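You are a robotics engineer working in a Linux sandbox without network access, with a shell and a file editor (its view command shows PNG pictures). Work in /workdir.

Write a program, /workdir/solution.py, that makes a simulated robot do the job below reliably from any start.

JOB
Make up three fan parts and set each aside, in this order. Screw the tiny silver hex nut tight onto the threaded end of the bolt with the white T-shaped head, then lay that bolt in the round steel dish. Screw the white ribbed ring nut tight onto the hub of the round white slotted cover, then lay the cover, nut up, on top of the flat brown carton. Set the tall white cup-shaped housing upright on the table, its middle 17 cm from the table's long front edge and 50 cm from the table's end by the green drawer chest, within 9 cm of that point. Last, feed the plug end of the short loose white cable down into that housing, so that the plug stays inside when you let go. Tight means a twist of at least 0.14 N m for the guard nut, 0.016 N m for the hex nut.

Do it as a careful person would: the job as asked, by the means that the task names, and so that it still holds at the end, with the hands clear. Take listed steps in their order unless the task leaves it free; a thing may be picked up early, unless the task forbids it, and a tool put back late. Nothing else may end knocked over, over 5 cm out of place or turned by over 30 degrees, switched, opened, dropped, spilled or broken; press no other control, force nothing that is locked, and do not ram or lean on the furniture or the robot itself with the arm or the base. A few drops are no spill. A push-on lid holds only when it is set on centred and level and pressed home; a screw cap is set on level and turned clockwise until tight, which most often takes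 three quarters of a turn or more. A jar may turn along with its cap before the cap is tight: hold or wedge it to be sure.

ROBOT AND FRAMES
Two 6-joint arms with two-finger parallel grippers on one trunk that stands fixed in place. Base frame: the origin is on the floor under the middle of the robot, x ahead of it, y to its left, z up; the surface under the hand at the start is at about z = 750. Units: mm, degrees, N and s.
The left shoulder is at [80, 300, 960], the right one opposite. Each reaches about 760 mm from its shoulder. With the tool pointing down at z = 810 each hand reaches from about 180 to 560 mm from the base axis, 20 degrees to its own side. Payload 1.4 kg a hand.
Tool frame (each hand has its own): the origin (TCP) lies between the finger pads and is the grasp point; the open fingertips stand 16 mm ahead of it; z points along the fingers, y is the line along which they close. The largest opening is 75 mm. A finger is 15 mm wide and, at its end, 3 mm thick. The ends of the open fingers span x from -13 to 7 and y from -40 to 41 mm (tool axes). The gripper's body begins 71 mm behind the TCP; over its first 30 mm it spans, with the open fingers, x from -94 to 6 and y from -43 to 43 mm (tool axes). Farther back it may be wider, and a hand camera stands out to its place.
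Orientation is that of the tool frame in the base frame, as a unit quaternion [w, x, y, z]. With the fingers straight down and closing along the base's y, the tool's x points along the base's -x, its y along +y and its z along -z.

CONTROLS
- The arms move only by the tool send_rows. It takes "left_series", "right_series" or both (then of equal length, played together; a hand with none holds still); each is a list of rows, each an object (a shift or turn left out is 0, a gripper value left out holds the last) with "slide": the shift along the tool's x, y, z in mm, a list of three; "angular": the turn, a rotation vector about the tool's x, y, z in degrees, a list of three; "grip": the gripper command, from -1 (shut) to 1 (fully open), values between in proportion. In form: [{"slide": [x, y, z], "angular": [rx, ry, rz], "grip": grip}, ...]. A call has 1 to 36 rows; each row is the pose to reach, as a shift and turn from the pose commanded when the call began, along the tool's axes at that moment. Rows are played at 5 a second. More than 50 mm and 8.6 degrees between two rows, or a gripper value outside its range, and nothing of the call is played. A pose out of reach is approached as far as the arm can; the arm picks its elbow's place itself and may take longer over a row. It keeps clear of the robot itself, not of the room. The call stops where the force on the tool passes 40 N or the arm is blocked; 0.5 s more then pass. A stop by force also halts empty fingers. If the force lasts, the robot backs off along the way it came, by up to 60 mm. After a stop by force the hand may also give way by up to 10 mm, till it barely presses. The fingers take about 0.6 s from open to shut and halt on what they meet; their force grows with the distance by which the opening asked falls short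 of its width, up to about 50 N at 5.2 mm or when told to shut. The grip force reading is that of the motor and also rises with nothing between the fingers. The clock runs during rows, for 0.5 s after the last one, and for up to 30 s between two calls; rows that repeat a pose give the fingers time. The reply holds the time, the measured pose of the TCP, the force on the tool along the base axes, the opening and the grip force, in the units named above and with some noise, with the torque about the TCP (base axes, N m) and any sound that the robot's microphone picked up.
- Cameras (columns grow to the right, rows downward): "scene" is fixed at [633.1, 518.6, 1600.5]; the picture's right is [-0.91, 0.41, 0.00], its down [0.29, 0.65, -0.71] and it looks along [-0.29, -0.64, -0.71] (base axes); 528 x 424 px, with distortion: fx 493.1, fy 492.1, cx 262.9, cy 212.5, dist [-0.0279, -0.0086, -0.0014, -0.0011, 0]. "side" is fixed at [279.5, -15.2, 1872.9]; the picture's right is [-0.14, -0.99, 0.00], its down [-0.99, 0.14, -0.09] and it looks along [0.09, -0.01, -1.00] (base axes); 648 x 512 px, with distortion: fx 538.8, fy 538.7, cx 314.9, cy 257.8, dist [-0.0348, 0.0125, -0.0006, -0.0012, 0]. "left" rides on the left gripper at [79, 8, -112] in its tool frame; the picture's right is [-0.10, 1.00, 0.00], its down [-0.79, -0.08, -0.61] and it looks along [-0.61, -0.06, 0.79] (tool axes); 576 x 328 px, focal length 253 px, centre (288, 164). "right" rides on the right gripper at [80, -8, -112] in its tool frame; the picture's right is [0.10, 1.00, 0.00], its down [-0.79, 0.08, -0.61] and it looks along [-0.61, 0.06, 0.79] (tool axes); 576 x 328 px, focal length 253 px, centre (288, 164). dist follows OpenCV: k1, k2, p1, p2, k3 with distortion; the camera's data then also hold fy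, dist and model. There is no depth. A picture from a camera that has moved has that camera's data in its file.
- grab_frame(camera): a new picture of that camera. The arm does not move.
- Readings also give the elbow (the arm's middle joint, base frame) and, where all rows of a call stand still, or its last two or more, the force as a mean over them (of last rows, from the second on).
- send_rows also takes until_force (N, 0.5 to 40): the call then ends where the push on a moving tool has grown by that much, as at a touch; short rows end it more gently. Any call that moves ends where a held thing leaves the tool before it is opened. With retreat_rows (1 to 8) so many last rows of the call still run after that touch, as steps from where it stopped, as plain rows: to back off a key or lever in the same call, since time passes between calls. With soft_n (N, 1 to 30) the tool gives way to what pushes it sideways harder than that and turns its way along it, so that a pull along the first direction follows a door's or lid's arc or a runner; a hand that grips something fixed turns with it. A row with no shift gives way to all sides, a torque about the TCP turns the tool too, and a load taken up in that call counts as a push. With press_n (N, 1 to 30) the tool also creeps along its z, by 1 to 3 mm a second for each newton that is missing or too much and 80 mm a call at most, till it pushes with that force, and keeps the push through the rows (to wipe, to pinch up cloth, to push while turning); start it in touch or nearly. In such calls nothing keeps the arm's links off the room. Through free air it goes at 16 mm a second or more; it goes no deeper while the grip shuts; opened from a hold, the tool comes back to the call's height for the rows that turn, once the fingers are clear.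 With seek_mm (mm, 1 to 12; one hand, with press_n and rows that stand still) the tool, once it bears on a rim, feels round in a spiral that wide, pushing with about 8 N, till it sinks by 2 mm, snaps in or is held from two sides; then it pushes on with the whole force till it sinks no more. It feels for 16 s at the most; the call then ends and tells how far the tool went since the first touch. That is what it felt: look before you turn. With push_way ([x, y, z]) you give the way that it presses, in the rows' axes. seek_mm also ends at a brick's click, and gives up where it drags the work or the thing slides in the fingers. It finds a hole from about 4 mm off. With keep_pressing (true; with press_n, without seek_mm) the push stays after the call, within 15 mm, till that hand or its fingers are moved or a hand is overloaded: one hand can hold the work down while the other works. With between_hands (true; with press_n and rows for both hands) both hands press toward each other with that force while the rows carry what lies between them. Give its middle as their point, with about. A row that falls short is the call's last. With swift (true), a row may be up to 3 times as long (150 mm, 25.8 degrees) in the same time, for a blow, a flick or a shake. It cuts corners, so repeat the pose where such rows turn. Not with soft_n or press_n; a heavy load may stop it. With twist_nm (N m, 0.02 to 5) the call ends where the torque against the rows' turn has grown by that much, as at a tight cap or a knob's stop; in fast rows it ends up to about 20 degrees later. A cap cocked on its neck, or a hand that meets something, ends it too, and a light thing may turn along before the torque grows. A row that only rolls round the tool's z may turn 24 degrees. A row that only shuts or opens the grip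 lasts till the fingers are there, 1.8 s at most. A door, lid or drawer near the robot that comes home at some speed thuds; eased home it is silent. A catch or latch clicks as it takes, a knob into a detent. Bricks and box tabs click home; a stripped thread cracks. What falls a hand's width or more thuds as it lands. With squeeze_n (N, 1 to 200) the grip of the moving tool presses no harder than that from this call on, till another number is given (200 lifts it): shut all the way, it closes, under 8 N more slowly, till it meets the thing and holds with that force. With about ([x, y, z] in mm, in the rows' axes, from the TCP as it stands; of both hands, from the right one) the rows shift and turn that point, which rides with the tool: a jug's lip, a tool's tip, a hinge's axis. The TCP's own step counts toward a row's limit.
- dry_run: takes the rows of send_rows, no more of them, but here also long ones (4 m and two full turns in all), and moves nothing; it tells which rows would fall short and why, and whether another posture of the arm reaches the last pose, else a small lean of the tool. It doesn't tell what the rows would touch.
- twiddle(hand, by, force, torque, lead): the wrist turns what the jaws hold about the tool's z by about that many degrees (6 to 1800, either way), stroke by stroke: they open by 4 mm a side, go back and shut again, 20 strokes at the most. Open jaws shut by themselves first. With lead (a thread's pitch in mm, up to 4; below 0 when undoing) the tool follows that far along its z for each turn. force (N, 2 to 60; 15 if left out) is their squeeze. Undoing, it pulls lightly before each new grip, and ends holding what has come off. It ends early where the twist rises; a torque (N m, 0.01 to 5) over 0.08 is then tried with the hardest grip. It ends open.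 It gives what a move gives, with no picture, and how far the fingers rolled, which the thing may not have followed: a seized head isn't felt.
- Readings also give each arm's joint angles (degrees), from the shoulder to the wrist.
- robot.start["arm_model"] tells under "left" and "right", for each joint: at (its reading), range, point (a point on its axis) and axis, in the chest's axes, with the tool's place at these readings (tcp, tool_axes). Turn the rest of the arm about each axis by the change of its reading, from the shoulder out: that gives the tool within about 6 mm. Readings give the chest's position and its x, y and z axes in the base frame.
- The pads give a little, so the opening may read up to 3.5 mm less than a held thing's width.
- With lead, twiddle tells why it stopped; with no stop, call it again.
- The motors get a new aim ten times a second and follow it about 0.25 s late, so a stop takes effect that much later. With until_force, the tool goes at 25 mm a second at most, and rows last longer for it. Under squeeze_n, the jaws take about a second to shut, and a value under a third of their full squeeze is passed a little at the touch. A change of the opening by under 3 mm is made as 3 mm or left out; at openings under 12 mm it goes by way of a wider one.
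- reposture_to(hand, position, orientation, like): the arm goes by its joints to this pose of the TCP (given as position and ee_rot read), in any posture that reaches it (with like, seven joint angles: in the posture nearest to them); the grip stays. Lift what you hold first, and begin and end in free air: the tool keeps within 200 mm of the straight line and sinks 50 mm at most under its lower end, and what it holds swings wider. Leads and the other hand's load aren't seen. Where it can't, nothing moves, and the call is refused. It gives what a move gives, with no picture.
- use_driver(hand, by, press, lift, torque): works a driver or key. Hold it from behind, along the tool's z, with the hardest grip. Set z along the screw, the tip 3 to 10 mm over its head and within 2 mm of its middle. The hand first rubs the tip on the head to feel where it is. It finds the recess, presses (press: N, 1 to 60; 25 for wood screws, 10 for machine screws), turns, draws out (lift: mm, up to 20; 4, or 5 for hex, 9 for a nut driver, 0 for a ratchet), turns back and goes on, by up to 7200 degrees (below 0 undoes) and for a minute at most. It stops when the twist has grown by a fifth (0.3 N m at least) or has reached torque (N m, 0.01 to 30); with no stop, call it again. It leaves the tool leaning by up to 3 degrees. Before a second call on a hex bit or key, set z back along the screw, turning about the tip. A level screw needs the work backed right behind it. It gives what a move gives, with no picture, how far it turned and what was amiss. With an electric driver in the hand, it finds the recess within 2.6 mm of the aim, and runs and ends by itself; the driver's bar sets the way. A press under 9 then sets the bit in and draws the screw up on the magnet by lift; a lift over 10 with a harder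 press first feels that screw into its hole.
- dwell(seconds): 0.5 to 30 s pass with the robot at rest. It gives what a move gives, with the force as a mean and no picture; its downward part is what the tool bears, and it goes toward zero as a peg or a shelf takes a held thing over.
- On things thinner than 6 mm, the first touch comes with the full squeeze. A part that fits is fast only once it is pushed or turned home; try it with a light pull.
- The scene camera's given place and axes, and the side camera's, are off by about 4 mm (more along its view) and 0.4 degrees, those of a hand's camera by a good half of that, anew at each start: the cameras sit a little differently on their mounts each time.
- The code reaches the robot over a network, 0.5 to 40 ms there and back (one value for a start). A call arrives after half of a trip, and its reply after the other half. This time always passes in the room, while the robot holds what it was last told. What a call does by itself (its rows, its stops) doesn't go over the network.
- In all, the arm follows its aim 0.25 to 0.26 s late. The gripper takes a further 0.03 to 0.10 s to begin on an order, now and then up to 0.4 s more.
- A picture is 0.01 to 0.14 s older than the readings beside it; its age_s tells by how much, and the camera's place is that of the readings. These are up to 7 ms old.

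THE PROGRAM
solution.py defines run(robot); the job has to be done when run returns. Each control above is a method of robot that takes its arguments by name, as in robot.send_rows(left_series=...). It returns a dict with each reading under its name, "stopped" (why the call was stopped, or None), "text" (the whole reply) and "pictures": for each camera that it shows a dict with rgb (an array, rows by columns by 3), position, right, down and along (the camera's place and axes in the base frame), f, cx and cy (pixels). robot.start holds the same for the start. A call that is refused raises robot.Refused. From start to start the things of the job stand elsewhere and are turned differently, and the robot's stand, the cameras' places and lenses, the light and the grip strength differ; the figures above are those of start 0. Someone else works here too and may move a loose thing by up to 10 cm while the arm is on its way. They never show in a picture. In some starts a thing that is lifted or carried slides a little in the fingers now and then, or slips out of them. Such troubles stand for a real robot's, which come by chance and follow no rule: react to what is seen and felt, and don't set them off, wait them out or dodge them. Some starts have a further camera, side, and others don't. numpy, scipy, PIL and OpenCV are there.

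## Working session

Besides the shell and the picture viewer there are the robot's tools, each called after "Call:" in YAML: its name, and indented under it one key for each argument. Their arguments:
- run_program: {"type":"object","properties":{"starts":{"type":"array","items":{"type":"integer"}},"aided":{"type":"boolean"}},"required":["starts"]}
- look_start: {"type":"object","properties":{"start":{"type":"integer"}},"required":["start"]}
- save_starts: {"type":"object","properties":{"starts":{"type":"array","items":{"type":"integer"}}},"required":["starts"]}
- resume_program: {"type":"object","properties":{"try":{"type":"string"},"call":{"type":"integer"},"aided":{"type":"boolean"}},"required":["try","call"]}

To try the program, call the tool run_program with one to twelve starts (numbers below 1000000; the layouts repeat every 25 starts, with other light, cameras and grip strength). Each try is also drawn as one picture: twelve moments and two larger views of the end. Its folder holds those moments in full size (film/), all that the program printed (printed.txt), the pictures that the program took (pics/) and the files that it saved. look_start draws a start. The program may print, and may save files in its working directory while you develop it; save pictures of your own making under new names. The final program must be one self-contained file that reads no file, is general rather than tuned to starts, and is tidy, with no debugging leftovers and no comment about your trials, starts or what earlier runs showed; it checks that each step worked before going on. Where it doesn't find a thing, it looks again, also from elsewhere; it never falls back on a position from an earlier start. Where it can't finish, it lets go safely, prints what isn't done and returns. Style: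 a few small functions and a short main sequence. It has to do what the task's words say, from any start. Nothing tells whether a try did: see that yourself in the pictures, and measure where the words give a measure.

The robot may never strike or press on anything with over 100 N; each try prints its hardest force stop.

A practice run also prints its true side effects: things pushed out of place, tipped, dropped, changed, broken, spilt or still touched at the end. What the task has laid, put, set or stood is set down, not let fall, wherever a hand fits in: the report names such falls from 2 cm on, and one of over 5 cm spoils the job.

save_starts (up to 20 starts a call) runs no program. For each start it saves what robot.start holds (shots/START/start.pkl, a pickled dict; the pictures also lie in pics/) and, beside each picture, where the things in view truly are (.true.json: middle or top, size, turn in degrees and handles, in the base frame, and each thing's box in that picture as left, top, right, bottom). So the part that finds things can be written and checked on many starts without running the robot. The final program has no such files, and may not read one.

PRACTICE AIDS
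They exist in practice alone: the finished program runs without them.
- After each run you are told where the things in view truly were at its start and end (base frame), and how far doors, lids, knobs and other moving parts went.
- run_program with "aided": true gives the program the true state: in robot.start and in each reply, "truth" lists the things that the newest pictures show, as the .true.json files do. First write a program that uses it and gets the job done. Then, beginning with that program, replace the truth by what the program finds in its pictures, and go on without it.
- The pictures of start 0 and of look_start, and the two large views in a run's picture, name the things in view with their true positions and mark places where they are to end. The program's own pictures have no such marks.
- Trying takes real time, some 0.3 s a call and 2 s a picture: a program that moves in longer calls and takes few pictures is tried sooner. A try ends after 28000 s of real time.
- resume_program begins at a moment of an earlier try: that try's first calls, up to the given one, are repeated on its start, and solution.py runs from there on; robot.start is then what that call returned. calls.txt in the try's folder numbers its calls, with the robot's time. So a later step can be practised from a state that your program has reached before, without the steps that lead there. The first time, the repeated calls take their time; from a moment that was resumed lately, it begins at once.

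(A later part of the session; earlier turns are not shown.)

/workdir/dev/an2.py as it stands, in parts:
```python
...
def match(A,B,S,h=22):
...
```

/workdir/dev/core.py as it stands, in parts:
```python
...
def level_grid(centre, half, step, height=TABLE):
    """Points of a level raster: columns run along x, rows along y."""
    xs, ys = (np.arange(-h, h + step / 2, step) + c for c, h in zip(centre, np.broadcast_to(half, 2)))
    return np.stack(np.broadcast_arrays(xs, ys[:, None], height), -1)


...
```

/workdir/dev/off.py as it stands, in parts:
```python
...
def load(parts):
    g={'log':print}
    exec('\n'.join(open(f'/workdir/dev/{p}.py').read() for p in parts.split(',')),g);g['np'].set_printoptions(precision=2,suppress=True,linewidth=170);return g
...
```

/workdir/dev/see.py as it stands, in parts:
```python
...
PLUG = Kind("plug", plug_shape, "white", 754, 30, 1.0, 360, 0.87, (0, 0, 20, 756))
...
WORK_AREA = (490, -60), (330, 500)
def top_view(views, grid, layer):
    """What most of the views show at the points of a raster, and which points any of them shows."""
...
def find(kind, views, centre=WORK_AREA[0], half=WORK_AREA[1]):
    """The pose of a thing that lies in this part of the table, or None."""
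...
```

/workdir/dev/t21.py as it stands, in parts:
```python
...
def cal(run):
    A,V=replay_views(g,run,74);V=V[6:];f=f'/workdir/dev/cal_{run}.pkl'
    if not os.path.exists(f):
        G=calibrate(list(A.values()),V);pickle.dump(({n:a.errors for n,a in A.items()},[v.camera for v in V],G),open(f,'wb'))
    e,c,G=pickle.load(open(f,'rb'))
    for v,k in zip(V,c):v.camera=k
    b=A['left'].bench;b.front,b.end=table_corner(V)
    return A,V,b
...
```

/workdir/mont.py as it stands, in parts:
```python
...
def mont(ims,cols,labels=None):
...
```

```bash
cd /workdir/dev; cat t24.py; cat t21.py; cat pics.py; cat off.py; cat calls2.py; cat x3.py; cat t11.py; python3 t11.py; df -h /workdir | tail -1; du -sh /workdir/runs
```

```text
from off import *
g=load('core,see,move,job');globals().update(g)
from scipy.optimize import differential_evolution
A,_=replay_views(g,'026_start0',0)
for a in A.values():a.errors=a.errors*0
D=[x for r in('0','3') for x in pickle.load(open(f'/workdir/runs/026_start{r}/dry.pkl','rb'))]
bad=np.array(["robot's body" in t for *_,t in D])
S=np.array([A[n].spheres(q) for n,f,q,t in D]);S[...,1]=abs(S[...,1])
def dist(p):
    X,Z0,Z1,Y,R,H=p[:6];x,y,z,r=np.moveaxis(S,2,0);r=r.copy();r[:,3]+=p[6];r[:,8:]+=p[7];r[:,5:8]+=p[8]
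    d=np.sqrt(np.maximum(x-X,0)**2+np.maximum(y-Y,0)**2+np.maximum(abs(z-(Z0+Z1)/2)-(Z1-Z0)/2,0)**2)-r
    c=np.hypot(np.maximum(np.hypot(x-60,y-300)-R,0),np.maximum(abs(z-(880+H)/2)-(H-880)/2,0))-r
    return np.minimum(d,c)
def cost(p):
    d=dist(p).min(1);return np.log1p(np.exp(np.clip(np.where(bad,d,-d)/3,-30,30))).clip(0,4).sum()
r=differential_evolution(cost,[(80,200),(760,900),(860,980),(300,600),(0,120),(900,1100),(-20,20),(-20,25),(-15,15)],seed=1,maxiter=60,popsize=12);p=r.x;print(p,r.fun)
d=dist(p);m=d.min(1);print('bad with d>0,5,10,20',[(bad&(m>t)).sum() for t in(0,5,10,20)],'ok with d<0',(~bad&(m<0)).sum(),'which',np.bincount(d.argmin(1)[bad]))
for i in np.nonzero(bad&(m>5))[0]:print(D[i][2],D[i][1][:3,3],round(m[i]),D[i][3][40:110])
from off import *
g=load('core,see,move,job');globals().update(g)
def cal(run):
    A,V=replay_views(g,run,74);V=V[6:];f=f'/workdir/dev/cal_{run}.pkl'
    if not os.path.exists(f):
        G=calibrate(list(A.values()),V);pickle.dump(({n:a.errors for n,a in A.items()},[v.camera for v in V],G),open(f,'wb'))
    e,c,G=pickle.load(open(f,'rb'))
    for v,k in zip(V,c):v.camera=k
    b=A['left'].bench;b.front,b.end=table_corner(V)
    return A,V,b
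if __name__=='__main__':
    A,V,b=cal('024_start9');ims=[]
    for fr in(b.front,0):
        b.front=fr;im,seen=top_view(V,level_grid((270,-310),(100,130),.5,754),'white');ims.append(np.dstack([np.uint8(im*255+60*(1-seen))]*3))
        find(PLUG,V,(251,-361),30)
    cv2.imwrite('/workdir/v/b.png',np.hstack(ims))
"pics.py run:call[,call..] ... [crop=x0,y0,x1,y1] [zoom=2] [cols=3] [g=0.7]  -> v/a.png ; negative numbers count pictures from the end; a-b ranges"
from off import *
import cv2,numpy as np
o=dict(a.split('=') for a in sys.argv[1:] if '=' in a);ims=[];lab=[]
for a in sys.argv[1:]:
    if '=' in a: continue
    run,sel=a.split(':');start,calls=pickle.load(open(f'/workdir/runs/{run}/rec.pkl','rb'))
    P=[(i+1,k['camera'],d['pictures'][k['camera']]['rgb']) for i,(n,k,d) in enumerate(calls) if n=='grab_frame']
    if 'cam' in o:P=[p for p in P if p[1] in o['cam']]
    S=[]
    for t in sel.split(','):
        if t[0]=='-':S+=P[int(t):]
        elif '-' in t:lo,hi=map(int,t.split('-'));S+=[p for p in P if lo<=p[0]<=hi]
        else:S+=[p for p in P if p[0]==int(t)]
    for i,c,im in S:
        im=np.asarray(im,np.uint8)[:,:,::-1]
        if 'crop' in o:x0,y0,x1,y1=map(int,o['crop'].split(','));im=im[y0:y1,x0:x1]
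        z=float(o.get('zoom',1));im=cv2.resize(im,None,fx=z,fy=z,interpolation=cv2.INTER_CUBIC if z>1 else cv2.INTER_AREA)
        ims.append(np.uint8(255*(im/255)**float(o.get('g',1))));lab.append(f'{run[9:]}:{i}{c[0]}')
cv2.imwrite('/workdir/v/a.png',mont(ims,min(len(ims),int(o.get('cols',3))),lab))
"offline helpers"
import pickle,types,sys,time,os
sys.path.append('/workdir');from mont import mont
def load(parts):
    g={'log':print}
    exec('\n'.join(open(f'/workdir/dev/{p}.py').read() for p in parts.split(',')),g);g['np'].set_printoptions(precision=2,suppress=True,linewidth=170);return g
def replay_views(g,run,upto=None):
    start,calls=pickle.load(open(f'/workdir/runs/{run}/rec.pkl','rb'))
    r=types.SimpleNamespace(start=start);b=types.SimpleNamespace(robot=r,front=0);A={n:g['Arm'](b,n) for n in('left','right')};V=[];T={}
    for t in start.get('truth',[]):T[t['name']]=t
    for i,(name,kw,d) in enumerate(calls[:upto]):
        for t in d.get('truth',[]):T[t['name']]=t
        if 'time' in d:
            for a in A.values():a.note(d)
        if name=='grab_frame' and kw['camera'] in A:
            r.grab_frame=lambda camera:d;v=g['View'](A[kw['camera']]);v.truth=dict(T);v.call=i;v.opening=v.arm.opening;V.append(v)
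    return A,V
def survey(g,run):
    A,V=replay_views(g,run,38 if run<'01' else 78);V=V if run<'01' else V[6:]
    e,cams,G=pickle.load(open(f'/workdir/dev/cal_{run}.pkl','rb'))
    for v,c in zip(V,cams):v.camera=c
    return A,V
RUNS=['007_start0','007_start3','007_start6','007_start7','007_start19','007_start34']
RUNS2=['021_start0','021_start5','021_start10','021_start23']
from off import *
import numpy as np
np.set_printoptions(precision=1,suppress=True,linewidth=220)
run,a,b=sys.argv[1],int(sys.argv[2]),int(sys.argv[3]);names=sys.argv[4:]
st,calls=pickle.load(open(f'/workdir/runs/{run}/rec.pkl','rb'))
for i,(n,k,d) in enumerate(calls[a-1:b],a):
    T={t['name']:t for t in d.get('truth',[])}
    tt=[(T[x].get('centre'),T[x].get('yaw'),T[x].get('tilt')) for x in names if x in T]
    if n=='send_rows':
        h='left' if 'left_series' in k else 'right'
        print(i,h[0],len(k[h+'_series']),round(d['time']),'L',np.array(d['left_position']),d['left_grip_width'],'R',np.array(d['right_position']),d['right_grip_width'],np.array(d[h+'_ft_force']),d['stopped'] or '',*tt)
    else:print(i,n,k,*tt)
def run(robot):
    b=Bench(robot);rng=np.random.default_rng(int(abs(robot.start['left_position'][0])*10));out=[]
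    while len(out)<600:
        a=b.arms[len(out)%2];az=-a.side*rng.uniform(-40,80);p=a.points[0]*[1,1,0]+rng.uniform(150,400)*heading(az)+rng.uniform(755,1000)*UP
        f=pose(p,downward(az+rng.choice([0,0,1])*rng.uniform(-60,60),rng.choice([0,1,1,1])*rng.uniform(-10,80))@turn([0,0,rng.choice([0,1])*rng.uniform(-110,110)]))
        q=a.solve(f,margin=0,as_read=True)
        if q is None or (q[2]<125 and rng.random()<.8):continue
        s=inverse(a.aim)@f
        try:t=REC.robot.dry_run(**{a.name+'_series':[dict(slide=s[:3,3].tolist(),angular=turn_vector(s[:3,:3]).tolist())]})['text']
        except Exception as e:t='EXC'+str(e)
        out.append((a.name,f,q,t))
    pickle.dump(out,open('dry.pkl','wb'))
import json,glob,numpy as np
for s in range(25):
    T={}
    for f in glob.glob(f'../shots/{s}/pics/*.true.json'):
        d=json.load(open(f));d=d if isinstance(d,list) else d.get('things',d)
        for t in d:T[t['name']]=t
    c=lambda n:np.array(T[n].get('centre',T[n].get('top'))[:2]) if n in T else np.array([np.nan]*2)
    o=c('flat carton')-[350,190]
    f=lambda n:'%4.0f,%4.0f'%tuple(c(n)-o)
    D=lambda n,sd:'%3.0f'%np.linalg.norm(c(n)-[60,300*sd])
    print('%2d'%s,'o %3.0f,%3.0f'%tuple(o),'| dish',f('steel screw dish'),D('steel screw dish',1),D('steel screw dish',-1),'| cowl',f('motor cowl'),D('motor cowl',-1),'| cov',f('front cover'),D('front cover',1),D('front cover',-1),'| ring',f('guard nut'),'| plug',f('cable plug'),'cab',f('white cable'))
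print(T['flat carton'],T['motor cowl'],T.keys())
 0 o   0,  0 | dish  570,   0 592 592 | cowl  546,-222 492 | cov  343,-184 561 306 | ring  390, -50 | plug  387,-392 cab  393,-294
 1 o   0, 50 | dish  570,   0 568 619 | cowl  546,-222 503 | cov  359,-170 516 349 | ring  nan, nan | plug  337,-449 cab  401,-374
 2 o  50,  0 | dish  570,   0 635 635 | cowl  546,-222 542 | cov  296,-174 554 313 | ring  390, -50 | plug  405,-260 cab  337,-238
 3 o 100,100 | dish  570,   0 642 729 | cowl  546,-222 612 | cov  250,-172 472 369 | ring  nan, nan | plug  222,-283 cab  161,-348
 4 o   0,  0 | dish  570,   0 592 592 | cowl  546,-222 492 | cov  351,-208 585 305 | ring  390, -50 | plug  335,-356 cab  392,-280
 5 o  50, 50 | dish  570,   0 613 660 | cowl  546,-222 551 | cov  351,-189 556 377 | ring  390, -50 | plug  229,-215 cab  176,-134
 6 o 150,-50 | dish  555, -58 763 673 | cowl  546,-222 637 | cov  335,-223 713 426 | ring  390, -50 | plug  257,-452 cab  170,-409
 7 o   0,-50 | dish  570,   0 619 568 | cowl  546,-222 487 | cov  327,-188 601 274 | ring  390, -50 | plug  216,-373 cab  235,-469
 8 o  56, 84 | dish  598, -54 652 680 | cowl  590,-206 612 | cov  383,-206 567 419 | ring  nan, nan | plug  245,-243 cab  298,-326
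 9 o  50, 50 | dish  570,   0 613 660 | cowl  546,-222 551 | cov  360,-231 595 370 | ring  nan, nan | plug  198,-419 cab  218,-323
10 o  50,  0 | dish  570,   0 635 635 | cowl  546,-222 542 | cov  263,-215 574 267 | ring  390, -50 | plug  394,-388 cab  360,-296
11 o  50, 50 | dish  628, -66 694 680 | cowl  546,-222 551 | cov  338,-192 550 364 | ring  nan, nan | plug  380,-337 cab  438,-262
12 o 100,-50 | dish  570,   0 703 659 | cowl  546,-222 587 | cov  382,-175 674 429 | ring  390, -50 | plug  285,-441 cab  244,-352
13 o  50,  0 | dish  570,   0 635 635 | cowl  546,-222 542 | cov  311,-186 572 322 | ring  390, -50 | plug  370,-360 cab  422,-276
14 o  50,100 | dish  570,   0 595 688 | cowl  546,-222 565 | cov  340,-173 498 401 | ring  390, -50 | plug  229,-310 cab  176,-229
15 o 100,  0 | dish  570,   0 680 680 | cowl  546,-222 591 | cov  339,-209 635 390 | ring  390, -50 | plug  293,-361 cab  262,-268
16 o 100,100 | dish  570,   0 642 729 | cowl  546,-222 612 | cov  287,-205 521 381 | ring  390, -50 | plug  343,-377 cab  425,-322
17 o   0, 50 | dish  570,   0 568 619 | cowl  546,-222 503 | cov  289,-168 477 293 | ring  nan, nan | plug  380,-398 cab  322,-478
18 o  50, 50 | dish  586, -60 654 645 | cowl  546,-222 551 | cov  306,-242 574 315 | ring  390, -50 | plug  420,-338 cab  424,-436
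19 o  50, 50 | dish  570,   0 613 660 | cowl  546,-222 551 | cov  358,-180 553 387 | ring  390, -50 | plug  418,-334 cab  382,-426
20 o  50,100 | dish  570,   0 595 688 | cowl  546,-222 565 | cov  357,-211 538 395 | ring  390, -50 | plug  292,-391 cab  369,-329
21 o 100,  0 | dish  570,   0 680 680 | cowl  546,-222 591 | cov  379,-155 619 443 | ring  390, -50 | plug  295,-384 cab  299,-482
22 o   0,  0 | dish  570,   0 592 592 | cowl  546,-222 492 | cov  280,-222 566 233 | ring  390, -50 | plug  295,-436 cab  225,-367
23 o 100,  0 | dish  570,   0 680 680 | cowl  546,-222 591 | cov  281,-221 612 331 | ring  390, -50 | plug  348,-332 cab  444,-315
24 o  50, 50 | dish  570,   0 613 660 | cowl  546,-222 551 | cov  265,-194 512 299 | ring  390, -50 | plug  346,-355 cab  251,-331
{'name': 'flat carton', 'centre': [400.0, 240.0, 775.0], 'size': [270.0, 150.0, 50.0], 'yaw': 0.0, 'tilt': 0, 'foot_top_z': [750.0, 800.0], 'box': [78, 0, 315, 212]} {'name': 'motor cowl', 'centre': [596.0, -172.0, 831.0], 'size': [126.0, 119.0, 162.0], 'yaw': -150.0, 'tilt': 0, 'foot_top_z': [750.0, 911.0], 'box': [0, 223, 35, 301]} dict_keys(['wing bolt', 'steel screw dish', 'front cover', 'flat carton', 'motor cowl', "table's front leaf", 'cable plug', 'white cable', 'pliers', 'insulating tape', 'crank wheel', 'fan motor', 'paint brush', 'hex nut', 'swing knob', 'guard nut'])
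/dev/vda        252G  4.0G   78G   5% /
2.3G	/workdir/runs
```

View /workdir/start0/pics/000_scene.png

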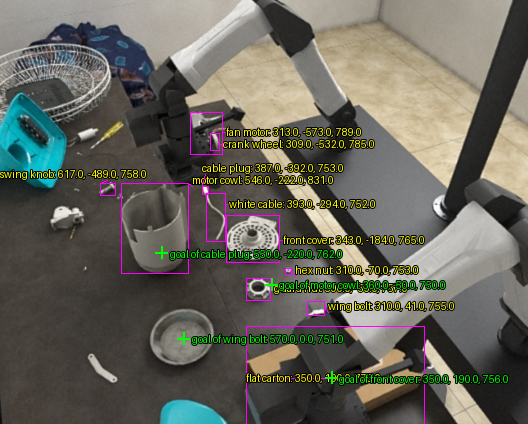

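```bash
cd /workdir/dev; cat > t25.py <<'E'
from off import *
import glob,re,collections
C=collections.Counter()
for f in sorted(glob.glob('/workdir/runs/02[345]_*/rec.pkl')):
    st,calls=pickle.load(open(f,'rb'))
    for i,(n,k,d) in enumerate(calls):
        if n!='grab_frame':
            t=d['text'];h=t.split('time')[0]
            key=re.sub(r'[-\d.]+','#',h)[:260]
            if key not in C:print(f[14:-8],i+1,repr(t[:330]),d['stopped'])
            C[key]+=1
print([(k[:60],v) for k,v in C.items()])
E
python3 t25.py; python3 - <<'E'
import pickle,collections,re
D=pickle.load(open('/workdir/runs/026_start0/dry.pkl','rb'))
C=collections.Counter(re.sub(r'[-\d.]+','#',t)[:400] for *_,t in D)
for k,v in C.most_common(8):print(v,repr(k))
E
```

```text
023_start0 1 'time: 1.6\nleft_position: [396.8, 301.5, 959.5]\nleft_ee_rot: [-0.003, 0.003, 1.0, 0.003]\nleft_ft_force: [0.1, 0.6, -2.6]\nleft_mean force: [-0.73, -0.32, -2.31]\nleft_moment: [0.02, -0.04, 0.0]\nleft_grip_width: 75.2\nleft_grip_force: 0.0\nleft_joint angles: [0.0, 24.6, 0.0, 79.3, 76.4, 90.4, -0.3]\nleft_elbow: [190.0, 299.9, 1200.1]\nr' None
[('', 2099)]
443 'every row is in reach'
42 "right hand would fall short: row # (row #: the arm would meet the robot's body; short by # mm and # degrees; no clear posture reaches the last pose from here; it does with the tool turned by [#, #, #] degrees about the base axes)"
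41 "left hand would fall short: row # (row #: the arm would meet the robot's body; short by # mm and # degrees; no clear posture reaches the last pose from here; it does with the tool turned by [#, #, #] degrees about the base axes)"
38 "left hand would fall short: row # (row #: the arm would meet the robot's body; short by # mm and # degrees; no clear posture reaches the last pose from here)"
34 "right hand would fall short: row # (row #: the arm would meet the robot's body; short by # mm and # degrees; no clear posture reaches the last pose from here)"
1 "left hand would fall short: row # (row #: the arm would meet the robot's body; short by # mm and # degrees; another posture of the arm reaches the last pose)"
1 "right hand would fall short: row # (row #: the arm would meet the robot's body; short by # mm and # degrees; another posture of the arm reaches the last pose)"
```

```bash
cd /workdir/dev; cat > t25.py <<'E'
from off import *
import glob,re,collections
for f in sorted(glob.glob('/workdir/runs/02[345]_*/rec.pkl')):
    st,calls=pickle.load(open(f,'rb'))
    for i,(n,k,d) in enumerate(calls):
        if n!='grab_frame':
            t=d['text'];L=[l for l in t.split('\n') if not re.match(r'(time|left_|right_|chest)',l)]
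            if L and len(''.join(L))>0 and not ''.join(L).startswith('sound'):print(f[14:-8],i+1,L,d['stopped'],[x for x in d if not re.match(r'(time|left_|right_|chest)',x)])
E
python3 t25.py | cut -c1-420 | head -30
```

```text
023_start0 1 ["left joints allow a turn about the tool's z of: [120.0, -120.0]"] None ['stopped', 'text', "left joints allow a turn about the tool's z of", 'truth', 'pictures']
023_start0 2 ["left joints allow a turn about the tool's z of: [120.0, -120.0]"] None ['stopped', 'text', "left joints allow a turn about the tool's z of", 'truth', 'pictures']
023_start0 3 ["left joints allow a turn about the tool's z of: [120.0, -120.0]"] None ['stopped', 'text', "left joints allow a turn about the tool's z of", 'truth', 'pictures']
023_start0 5 ["left joints allow a turn about the tool's z of: [120.0, -120.0]"] None ['stopped', 'text', "left joints allow a turn about the tool's z of", 'truth', 'pictures']
023_start0 7 ["left joints allow a turn about the tool's z of: [120.0, -120.0]"] None ['stopped', 'text', "left joints allow a turn about the tool's z of", 'truth', 'pictures']
023_start0 9 ["left joints allow a turn about the tool's z of: [120.0, -120.0]"] None ['stopped', 'text', "left joints allow a turn about the tool's z of", 'truth', 'pictures']
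023_start0 10 ["left joints allow a turn about the tool's z of: [120.0, -130.0]"] None ['stopped', 'text', "left joints allow a turn about the tool's z of", 'truth', 'pictures']
023_start0 11 ["right joints allow a turn about the tool's z of: [120.0, -120.0]"] None ['stopped', 'text', "right joints allow a turn about the tool's z of", 'truth', 'pictures']
023_start0 12 ["right joints allow a turn about the tool's z of: [120.0, -120.0]"] None ['stopped', 'text', "right joints allow a turn about the tool's z of", 'truth', 'pictures']
023_start0 13 ["right joints allow a turn about the tool's z of: [120.0, -120.0]"] None ['stopped', 'text', "right joints allow a turn about the tool's z of", 'truth', 'pictures']
023_start0 15 ["right joints allow a turn about the tool's z of: [120.0, -120.0]"] None ['stopped', 'text', "right joints allow a turn about the tool's z of", 'truth', 'pictures']
023_start0 17 ["right joints allow a turn about the tool's z of: [120.0, -120.0]"] None ['stopped', 'text', "right joints allow a turn about the tool's z of", 'truth', 'pictures']
023_start0 19 ["right joints allow a turn about the tool's z of: [120.0, -120.0]"] None ['stopped', 'text', "right joints allow a turn about the tool's z of", 'truth', 'pictures']
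023_start0 20 ["right joints allow a turn about the tool's z of: [130.0, -120.0]"] None ['stopped', 'text', "right joints allow a turn about the tool's z of", 'truth', 'pictures']
023_start0 21 ["right joints allow a turn about the tool's z of: [120.0, -120.0]"] None ['stopped', 'text', "right joints allow a turn about the tool's z of", 'truth', 'pictures']
023_start0 23 ["right joints allow a turn about the tool's z of: [220.0, -30.0]"] None ['stopped', 'text', "right joints allow a turn about the tool's z of", 'truth', 'pictures']
023_start0 25 ["right joints allow a turn about the tool's z of: [180.0, -70.0]"] None ['stopped', 'text', "right joints allow a turn about the tool's z of", 'truth', 'pictures']
023_start0 27 ["right joints allow a turn about the tool's z of: [90.0, -160.0]"] None ['stopped', 'text', "right joints allow a turn about the tool's z of", 'truth', 'pictures']
023_start0 29 ["right joints allow a turn about the tool's z of: [30.0, -210.0]"] None ['stopped', 'text', "right joints allow a turn about the tool's z of", 'truth', 'pictures']
023_start0 31 ["right joints allow a turn about the tool's z of: [90.0, -150.0]"] None ['stopped', 'text', "right joints allow a turn about the tool's z of", 'truth', 'pictures']
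023_start0 33 ["right joints allow a turn about the tool's z of: [200.0, -40.0]"] None ['stopped', 'text', "right joints allow a turn about the tool's z of", 'truth', 'pictures']
023_start0 35 ["right joints allow a turn about the tool's z of: [110.0, -140.0]"] None ['stopped', 'text', "right joints allow a turn about the tool's z of", 'truth', 'pictures']
023_start0 37 ["right joints allow a turn about the tool's z of: [100.0, -150.0]"] None ['stopped', 'text', "right joints allow a turn about the tool's z of", 'truth', 'pictures']
023_start0 39 ["right joints allow a turn about the tool's z of: [140.0, -100.0]"] None ['stopped', 'text', "right joints allow a turn about the tool's z of", 'truth', 'pictures']
023_start0 41 ["right joints allow a turn about the tool's z of: [200.0, -30.0]"] None ['stopped', 'text', "right joints allow a turn about the tool's z of", 'truth', 'pictures']
023_start0 43 ["right joints allow a turn about the tool's z of: [40.0, -200.0]"] None ['stopped', 'text', "right joints allow a turn about the tool's z of", 'truth', 'pictures']
023_start0 45 ["right joints allow a turn about the tool's z of: [120.0, -120.0]"] None ['stopped', 'text', "right joints allow a turn about the tool's z of", 'truth', 'pictures']
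023_start0 47 ["right joints allow a turn about the tool's z of: [130.0, -120.0]"] None ['stopped', 'text', "right joints allow a turn about the tool's z of", 'truth', 'pictures']
023_start0 48 ["left joints allow a turn about the tool's z of: [120.0, -120.0]"] None ['stopped', 'text', "left joints allow a turn about the tool's z of", 'truth', 'pictures']
023_start0 50 ["left joints allow a turn about the tool's z of: [30.0, -220.0]"] None ['stopped', 'text', "left joints allow a turn about the tool's z of", 'truth', 'pictures']Traceback (most recent call last):
  File "/workdir/dev/t25.py", line 8, in <module>
    if L and len(''.join(L))>0 and not ''.join(L).startswith('sound'):print(f[14:-8],i+1,L,d['stopped'],[x for x in d if not re.match(r'(time|left_|right_|chest)',x)])
                                                                      ~~~~~^^^^^^^^^^^^^^^^^^^^^^^^^^^^^^^^^^^^^^^^^^^^^^^^^^^^^^^^^^^^^^^^^^^^^^^^^^^^^^^^^^^^^^^^^^^^
BrokenPipeError: [Errno 32] Broken pipe
```

```bash
cd /workdir/dev; sed -i "s/(time|left_|right_|chest)/(time|left|right|chest|stopped|text|truth|pictures)/g" t25.py; python3 t25.py | cut -c1-380 | awk 'NR<=14'; python3 t25.py | wc -l
```

```text
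0
```

```bash
cd /workdir/dev; cat > t25.py <<'E'
from off import *
import glob,re,collections
n0=0
for f in sorted(glob.glob('/workdir/runs/02[345]_*/rec.pkl')):
    st,calls=pickle.load(open(f,'rb'))
    for i,(n,k,d) in enumerate(calls):
        if n!='grab_frame':
            K=[x for x in d if x not in st and 'allow a turn' not in x and 'mean force' not in x and x not in('stopped','text','truth','pictures')]
            if K or 'out of reach' in d['text']:
                print(f[14:-8],i+1,{x:d[x] for x in K},d['stopped'],[l for l in d['text'].split('\n') if 'reach' in l]);n0+=1
E
python3 t25.py | cut -c1-520 | awk 'NR<=12'
```

```text
025_start10 75 {'stopped in row 1 (right hand)': "the force on the tool changed by as much as was asked; the commanded pose now lies on the row's line, as far along as the tool got"} stopped in row 1 (right hand): the force on the tool changed by as much as was asked; the commanded pose now lies on the row's line, as far along as the tool got []
025_start10 90 {'right hand out of reach, approached as far as the arm can': "row 4 (row 4: the arm would meet the robot's body; short by 5.0 mm and 0.0 degrees)"} None ["right hand out of reach, approached as far as the arm can: row 4 (row 4: the arm would meet the robot's body; short by 5.0 mm and 0.0 degrees)"]
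025_start10 91 {'right hand out of reach, approached as far as the arm can': "row 1 (row 1: the arm would meet the robot's body; short by 8.0 mm and 0.0 degrees)"} None ["right hand out of reach, approached as far as the arm can: row 1 (row 1: the arm would meet the robot's body; short by 8.0 mm and 0.0 degrees)"]
025_start10 93 {'right hand out of reach, approached as far as the arm can': "row 2 (row 2: the arm would meet the robot's body; short by 5.0 mm and 0.0 degrees)"} None ["right hand out of reach, approached as far as the arm can: row 2 (row 2: the arm would meet the robot's body; short by 5.0 mm and 0.0 degrees)"]
025_start3 156 {'right hand out of reach, approached as far as the arm can': 'row 7 (row 7: the arm would meet the other arm; short by 6.0 mm and 3.0 degrees)'} None ['right hand out of reach, approached as far as the arm can: row 7 (row 7: the arm would meet the other arm; short by 6.0 mm and 3.0 degrees)']
025_start3 159 {'right hand out of reach, approached as far as the arm can': 'row 1 (row 1: the arm would meet the other arm; short by 10.0 mm and 0.0 degrees)'} None ['right hand out of reach, approached as far as the arm can: row 1 (row 1: the arm would meet the other arm; short by 10.0 mm and 0.0 degrees)']
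025_start3 161 {'left hand out of reach, approached as far as the arm can': 'row 5 (row 5: the arm would meet the other arm; short by 10.0 mm and 0.0 degrees)'} None ['left hand out of reach, approached as far as the arm can: row 5 (row 5: the arm would meet the other arm; short by 10.0 mm and 0.0 degrees)']
025_start3 162 {'right hand out of reach, approached as far as the arm can': "row 5 (row 5: the arm can't take that pose from this posture; short by 19.0 mm and 1.0 degrees)"} None ["right hand out of reach, approached as far as the arm can: row 5 (row 5: the arm can't take that pose from this posture; short by 19.0 mm and 1.0 degrees)"]
```

```bash
cd /workdir/dev; ls ../runs | tail -32 | tr '\n' ' '; cat > t26.py <<'E'
from t21 import *
ims=[];lab=[]
for run in sys.argv[1:]:
    A,V,b=cal(run);T=V[-1].truth;p=T['cable plug'];c=np.array(p['centre']);print(run,b.front,b.end,p,T['white cable'])
    grid=level_grid((c[0],c[1]),110,.6,754)
    im,seen=top_view(V,grid,'white');ims.append(np.dstack([np.uint8(im*255+60*(1-seen))]*3));lab.append(run)
    find(PLUG,V,c[:2],30)
cv2.imwrite('/workdir/v/a.png',mont(ims,3,lab))
E
python3 t26.py 025_start3 024_start5 024_start7 024_start9 025_start10 024_start14 2>&1 | cut -c1-400
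```

```text
020_start19 021_start0 021_start10 021_start23 021_start5 022_start0 022_start14 022_start15 022_start2 022_start4 022_start6 023_start0 023_start10 023_start12 023_start14 023_start2 023_start5 024_start0 024_start10 024_start14 024_start19 024_start3 024_start5 024_start7 024_start9 025_start10 025_start14 025_start19 025_start3 025_start9 026_start0 026_start3 025_start3 267.0 535.0 {'name': 'cable plug', 'centre': [322.0, -183.0, 756.0], 'size': [33.0, 11.0, 6.0], 'yaw': -132.0, 'tilt': 92, 'foot_top_z': [750.0, 762.0]} {'name': 'white cable', 'centre': [261.0, -248.0, 720.0], 'corners': [[311.0, -194.0, 756.0], [311.0, -194.0, 756.0], [209.0, -305.0, 691.0], [209.0, -305.0, 691.0]], 'top_z': 756.0}
plug [ 303.75 -191.22  754.  ] 224.5 0.89
024_start5 235.0 493.0 {'name': 'cable plug', 'centre': [279.0, -165.0, 753.0], 'size': [33.0, 11.0, 6.0], 'yaw': 116.0, 'tilt': 2, 'foot_top_z': [750.0, 757.0]} {'name': 'white cable', 'centre': [226.0, -84.0, 743.0], 'corners': [[273.0, -151.0, 753.0], [205.0, -10.0, 721.0], [205.0, -10.0, 721.0], [273.0, -151.0, 753.0]], 'top_z': 754.0}
plug [ 273.25 -161.25  754.  ] 117.0 0.98
024_start7 177.0 389.0 {'name': 'cable plug', 'centre': [216.0, -423.0, 753.0], 'size': [33.0, 11.0, 6.0], 'yaw': -85.0, 'tilt': 0, 'foot_top_z': [750.0, 756.0]} {'name': 'white cable', 'centre': [235.0, -519.0, 752.0], 'corners': [[228.0, -599.0, 752.0], [217.0, -438.0, 752.0], [217.0, -438.0, 752.0], [228.0, -599.0, 752.0]], 'top_z': 752.0}
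plug [ 200.03 -422.16  754.  ] 275.5 0.95
024_start9 243.0 491.0 {'name': 'cable plug', 'centre': [248.0, -369.0, 753.0], 'size': [33.0, 11.0, 6.0], 'yaw': 72.0, 'tilt': 0, 'foot_top_z': [750.0, 756.0]} {'name': 'white cable', 'centre': [268.0, -273.0, 752.0], 'corners': [[306.0, -202.0, 752.0], [306.0, -202.0, 752.0], [253.0, -355.0, 752.0], [253.0, -355.0, 752.0]], 'top_z': 752.0}
plug [ 249.7  -363.44  754.  ] 71.5 0.98
025_start10 239.0 441.0 {'name': 'cable plug', 'centre': [444.0, -388.0, 753.0], 'size': [33.0, 11.0, 6.0], 'yaw': 104.0, 'tilt': 0, 'foot_top_z': [750.0, 756.0]} {'name': 'white cable', 'centre': [410.0, -296.0, 752.0], 'corners': [[440.0, -373.0, 752.0], [405.0, -216.0, 752.0], [405.0, -216.0, 752.0], [440.0, -373.0, 752.0]], 'top_z': 752.0}
plug [ 441.11 -385.39  754.  ] 105.5 0.96
Traceback (most recent call last):
  File "/workdir/dev/t26.py", line 4, in <module>
    A,V,b=cal(run);T=V[-1].truth;p=T['cable plug'];c=np.array(p['centre']);print(run,b.front,b.end,p,T['white cable'])
          ~~~^^^^^
  File "/workdir/dev/t21.py", line 4, in cal
    A,V=replay_views(g,run,74);V=V[6:];f=f'/workdir/dev/cal_{run}.pkl'
        ~~~~~~~~~~~~^^^^^^^^^^
  File "/workdir/dev/off.py", line 8, in replay_views
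    start,calls=pickle.load(open(f'/workdir/runs/{run}/rec.pkl','rb'))
                            ~~~~^^^^^^^^^^^^^^^^^^^^^^^^^^^^^^^^^^^^^
FileNotFoundError: [Errno 2] No such file or directory: '/workdir/runs/024_start14/rec.pkl'
```

```bash
cd /workdir/dev; python3 t26.py 025_start3 024_start5 024_start7 024_start9 025_start10 025_start14 2>&1 | grep -v "^02" | cut -c1-400
```

```text
plug [ 303.75 -191.22  754.  ] 224.5 0.89
plug [ 273.25 -161.25  754.  ] 117.0 0.98
plug [ 200.03 -422.16  754.  ] 275.5 0.95
plug [ 249.7  -363.44  754.  ] 71.5 0.98
plug [ 441.11 -385.39  754.  ] 105.5 0.96
plug [ 279.32 -204.15  754.  ] 117.0 0.98
```

View /workdir/v/a.png

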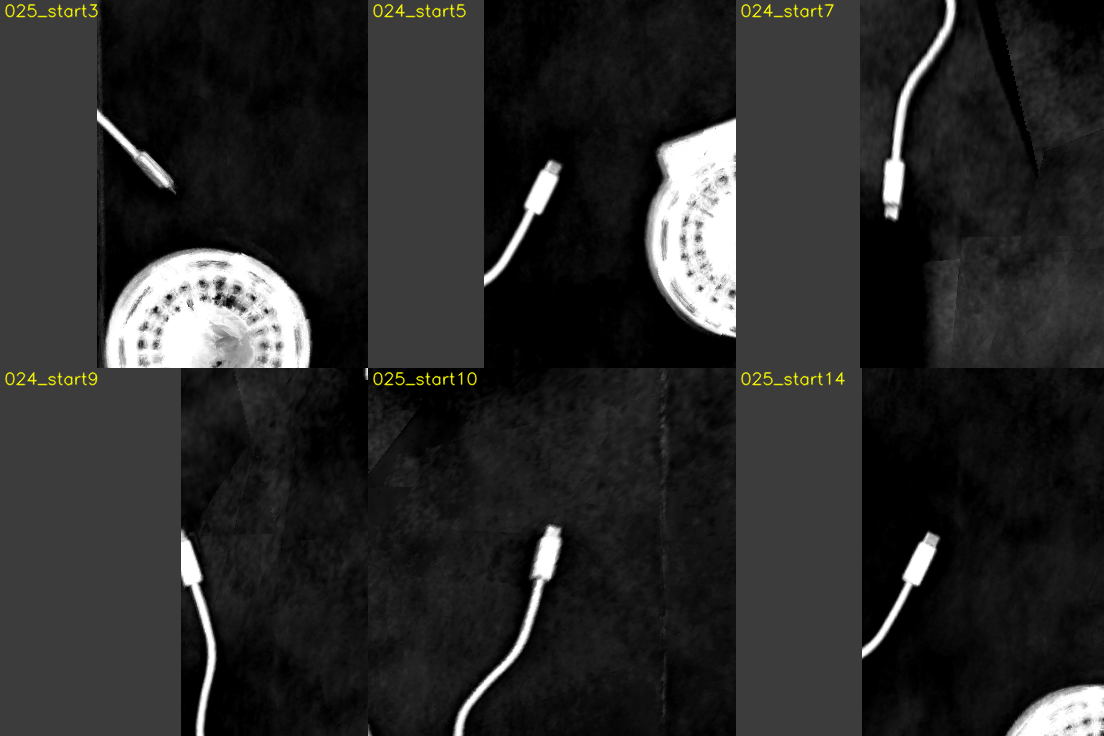

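```bash
cd /workdir/dev; cat > t27.py <<'E'
from t21 import *
ims=[];lab=[]
for run in sys.argv[1:]:
    A,V,b=cal(run)
    grid=level_grid(*WORK_AREA,1.6,754)
    im,seen=top_view(V,grid,'white');ims.append(np.dstack([np.uint8(im*255+60*(1-seen))]*3));lab.append(run)
    p=find(PLUG._replace(least=0),V);cv2.circle(ims[-1],tuple(np.int32((p[:2,3]-grid[0,0,:2])/1.6).tolist()),16,(0,0,255),1)
cv2.imwrite('/workdir/v/a.png',mont(ims,3,lab))
E
python3 t27.py 025_start3 025_start10 025_start9 2>&1 | cut -c1-400
```

```text
plug [ 347.47 -556.14  754.  ] -3.0 0.87
plug [ 441.11 -385.39  754.  ] 105.5 0.96
plug [ 251.09 -362.88  754.  ] 71.5 0.97
```

View /workdir/v/a.png

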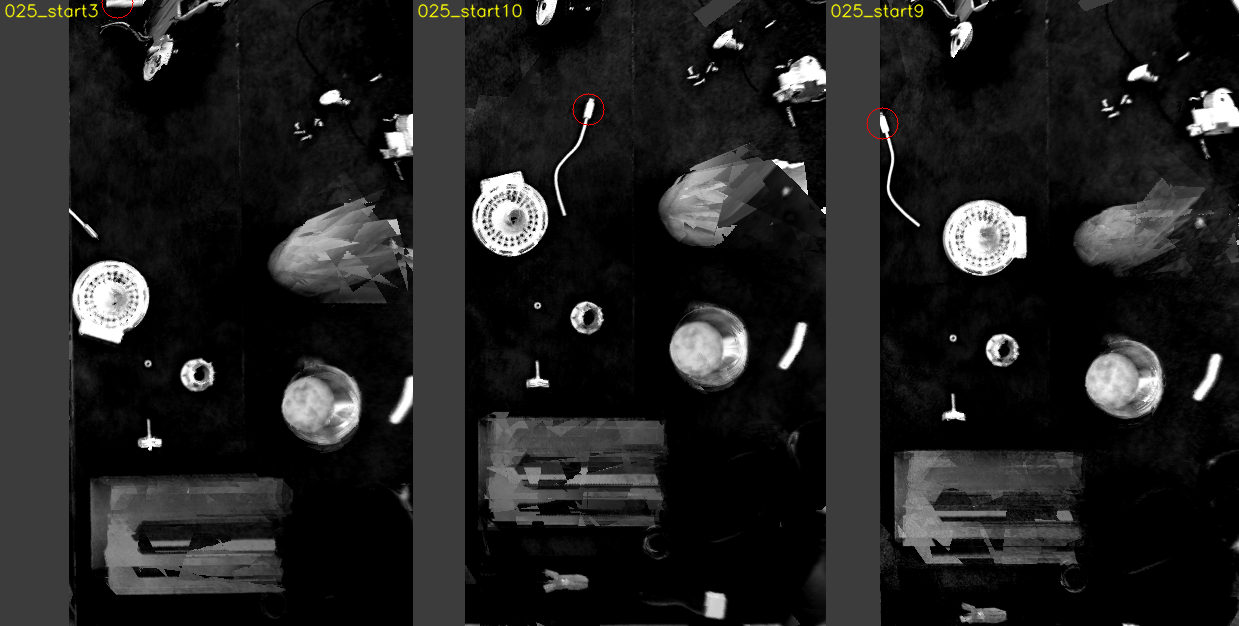

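```bash
cd /workdir/dev; python3 pics.py 025_start9:143,146,149 cols=2 zoom=1; python3 calls2.py 025_start9 136 152 'cable plug' | cut -c1-200
```

```text
136 r 6 277 L [228.9 411.7 970.6] 74.7 R [ 287.6 -212.1  781.3] 32.5 [-1.  -1.2  0.8]  ([248.0, -369.0, 753.0], 72.0, 0)
137 r 14 281 L [228.9 411.7 970.6] 74.7 R [ 283.1 -213.2  770.2] 32.5 [-1.5 -1.5  0.8]  ([248.0, -369.0, 753.0], 72.0, 0)
138 r 6 282 L [228.9 411.7 970.6] 74.7 R [ 285.  -213.   765.3] 32.2 [-2.3  0.   7.1]  ([248.0, -369.0, 753.0], 72.0, 0)
139 r 5 284 L [228.9 411.7 970.6] 74.7 R [ 286.3 -212.7  765.3] 2.5 [-0.2  0.6  7.2]  ([248.0, -369.0, 753.0], 72.0, 0)
140 r 8 286 L [229.  411.7 970.6] 74.7 R [ 282.5 -215.2  821.2] 2.5 [-0.2  1.4 -1.5]  ([249.0, -362.0, 757.0], 75.0, 26)
141 r 13 290 L [229.  411.7 970.6] 74.7 R [ 351.4 -303.6 1107. ] 2.5 [-0.7 -0.2 -3.2]  ([348.0, -339.0, 949.0], 49.0, 96)
142 r 5 291 L [229.  411.7 970.6] 74.7 R [ 351.5 -303.6 1107.1] 2.5 [-0.3  0.7 -2.7]  ([360.0, -354.0, 950.0], 87.0, 91)
143 grab_frame {'camera': 'right'} ([360.0, -354.0, 950.0], 87.0, 91)
144 r 6 293 L [229.  411.7 970.6] 74.7 R [ 314.1 -263.7 1113.8] 2.5 [1.  0.1 1.6]  ([340.0, -319.0, 959.0], 106.0, 88)
145 r 5 294 L [229.  411.8 970.6] 74.7 R [ 314.1 -263.7 1113.7] 2.5 [ 2.2 -0.3  2.7]  ([335.0, -314.0, 957.0], 101.0, 90)
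146 grab_frame {'camera': 'right'} ([335.0, -314.0, 957.0], 101.0, 90)
147 r 6 296 L [229.  411.8 970.6] 74.7 R [ 349.2 -215.4 1107.8] 2.5 [-1.6 -2.  -2.8]  ([390.0, -249.0, 950.0], 143.0, 82)
148 r 5 298 L [229.  411.8 970.6] 74.7 R [ 349.2 -215.3 1107.9] 2.5 [-1.  -1.6 -2.8]  ([376.0, -260.0, 950.0], 111.0, 89)
149 grab_frame {'camera': 'right'} ([376.0, -260.0, 950.0], 111.0, 89)
150 l 5 299 L [229.  411.8 970.6] 74.7 R [ 349.2 -215.3 1108. ] 2.5 [-1.   0.5  0.6]  ([375.0, -261.0, 950.0], 108.0, 90)
151 l 5 301 L [227.9 411.2 993. ] 74.7 R [ 349.3 -215.2 1108.1] 2.5 [-1.  -1.5 -1.6]  ([374.0, -261.0, 950.0], 107.0, 90)
152 r 18 305 L [228.  411.3 993.2] 74.7 R [ 312.9 -255.8  827.4] 2.5 [-1.1  0.2  1.4]  ([350.0, -295.0, 757.0], -159.0, 90)
```

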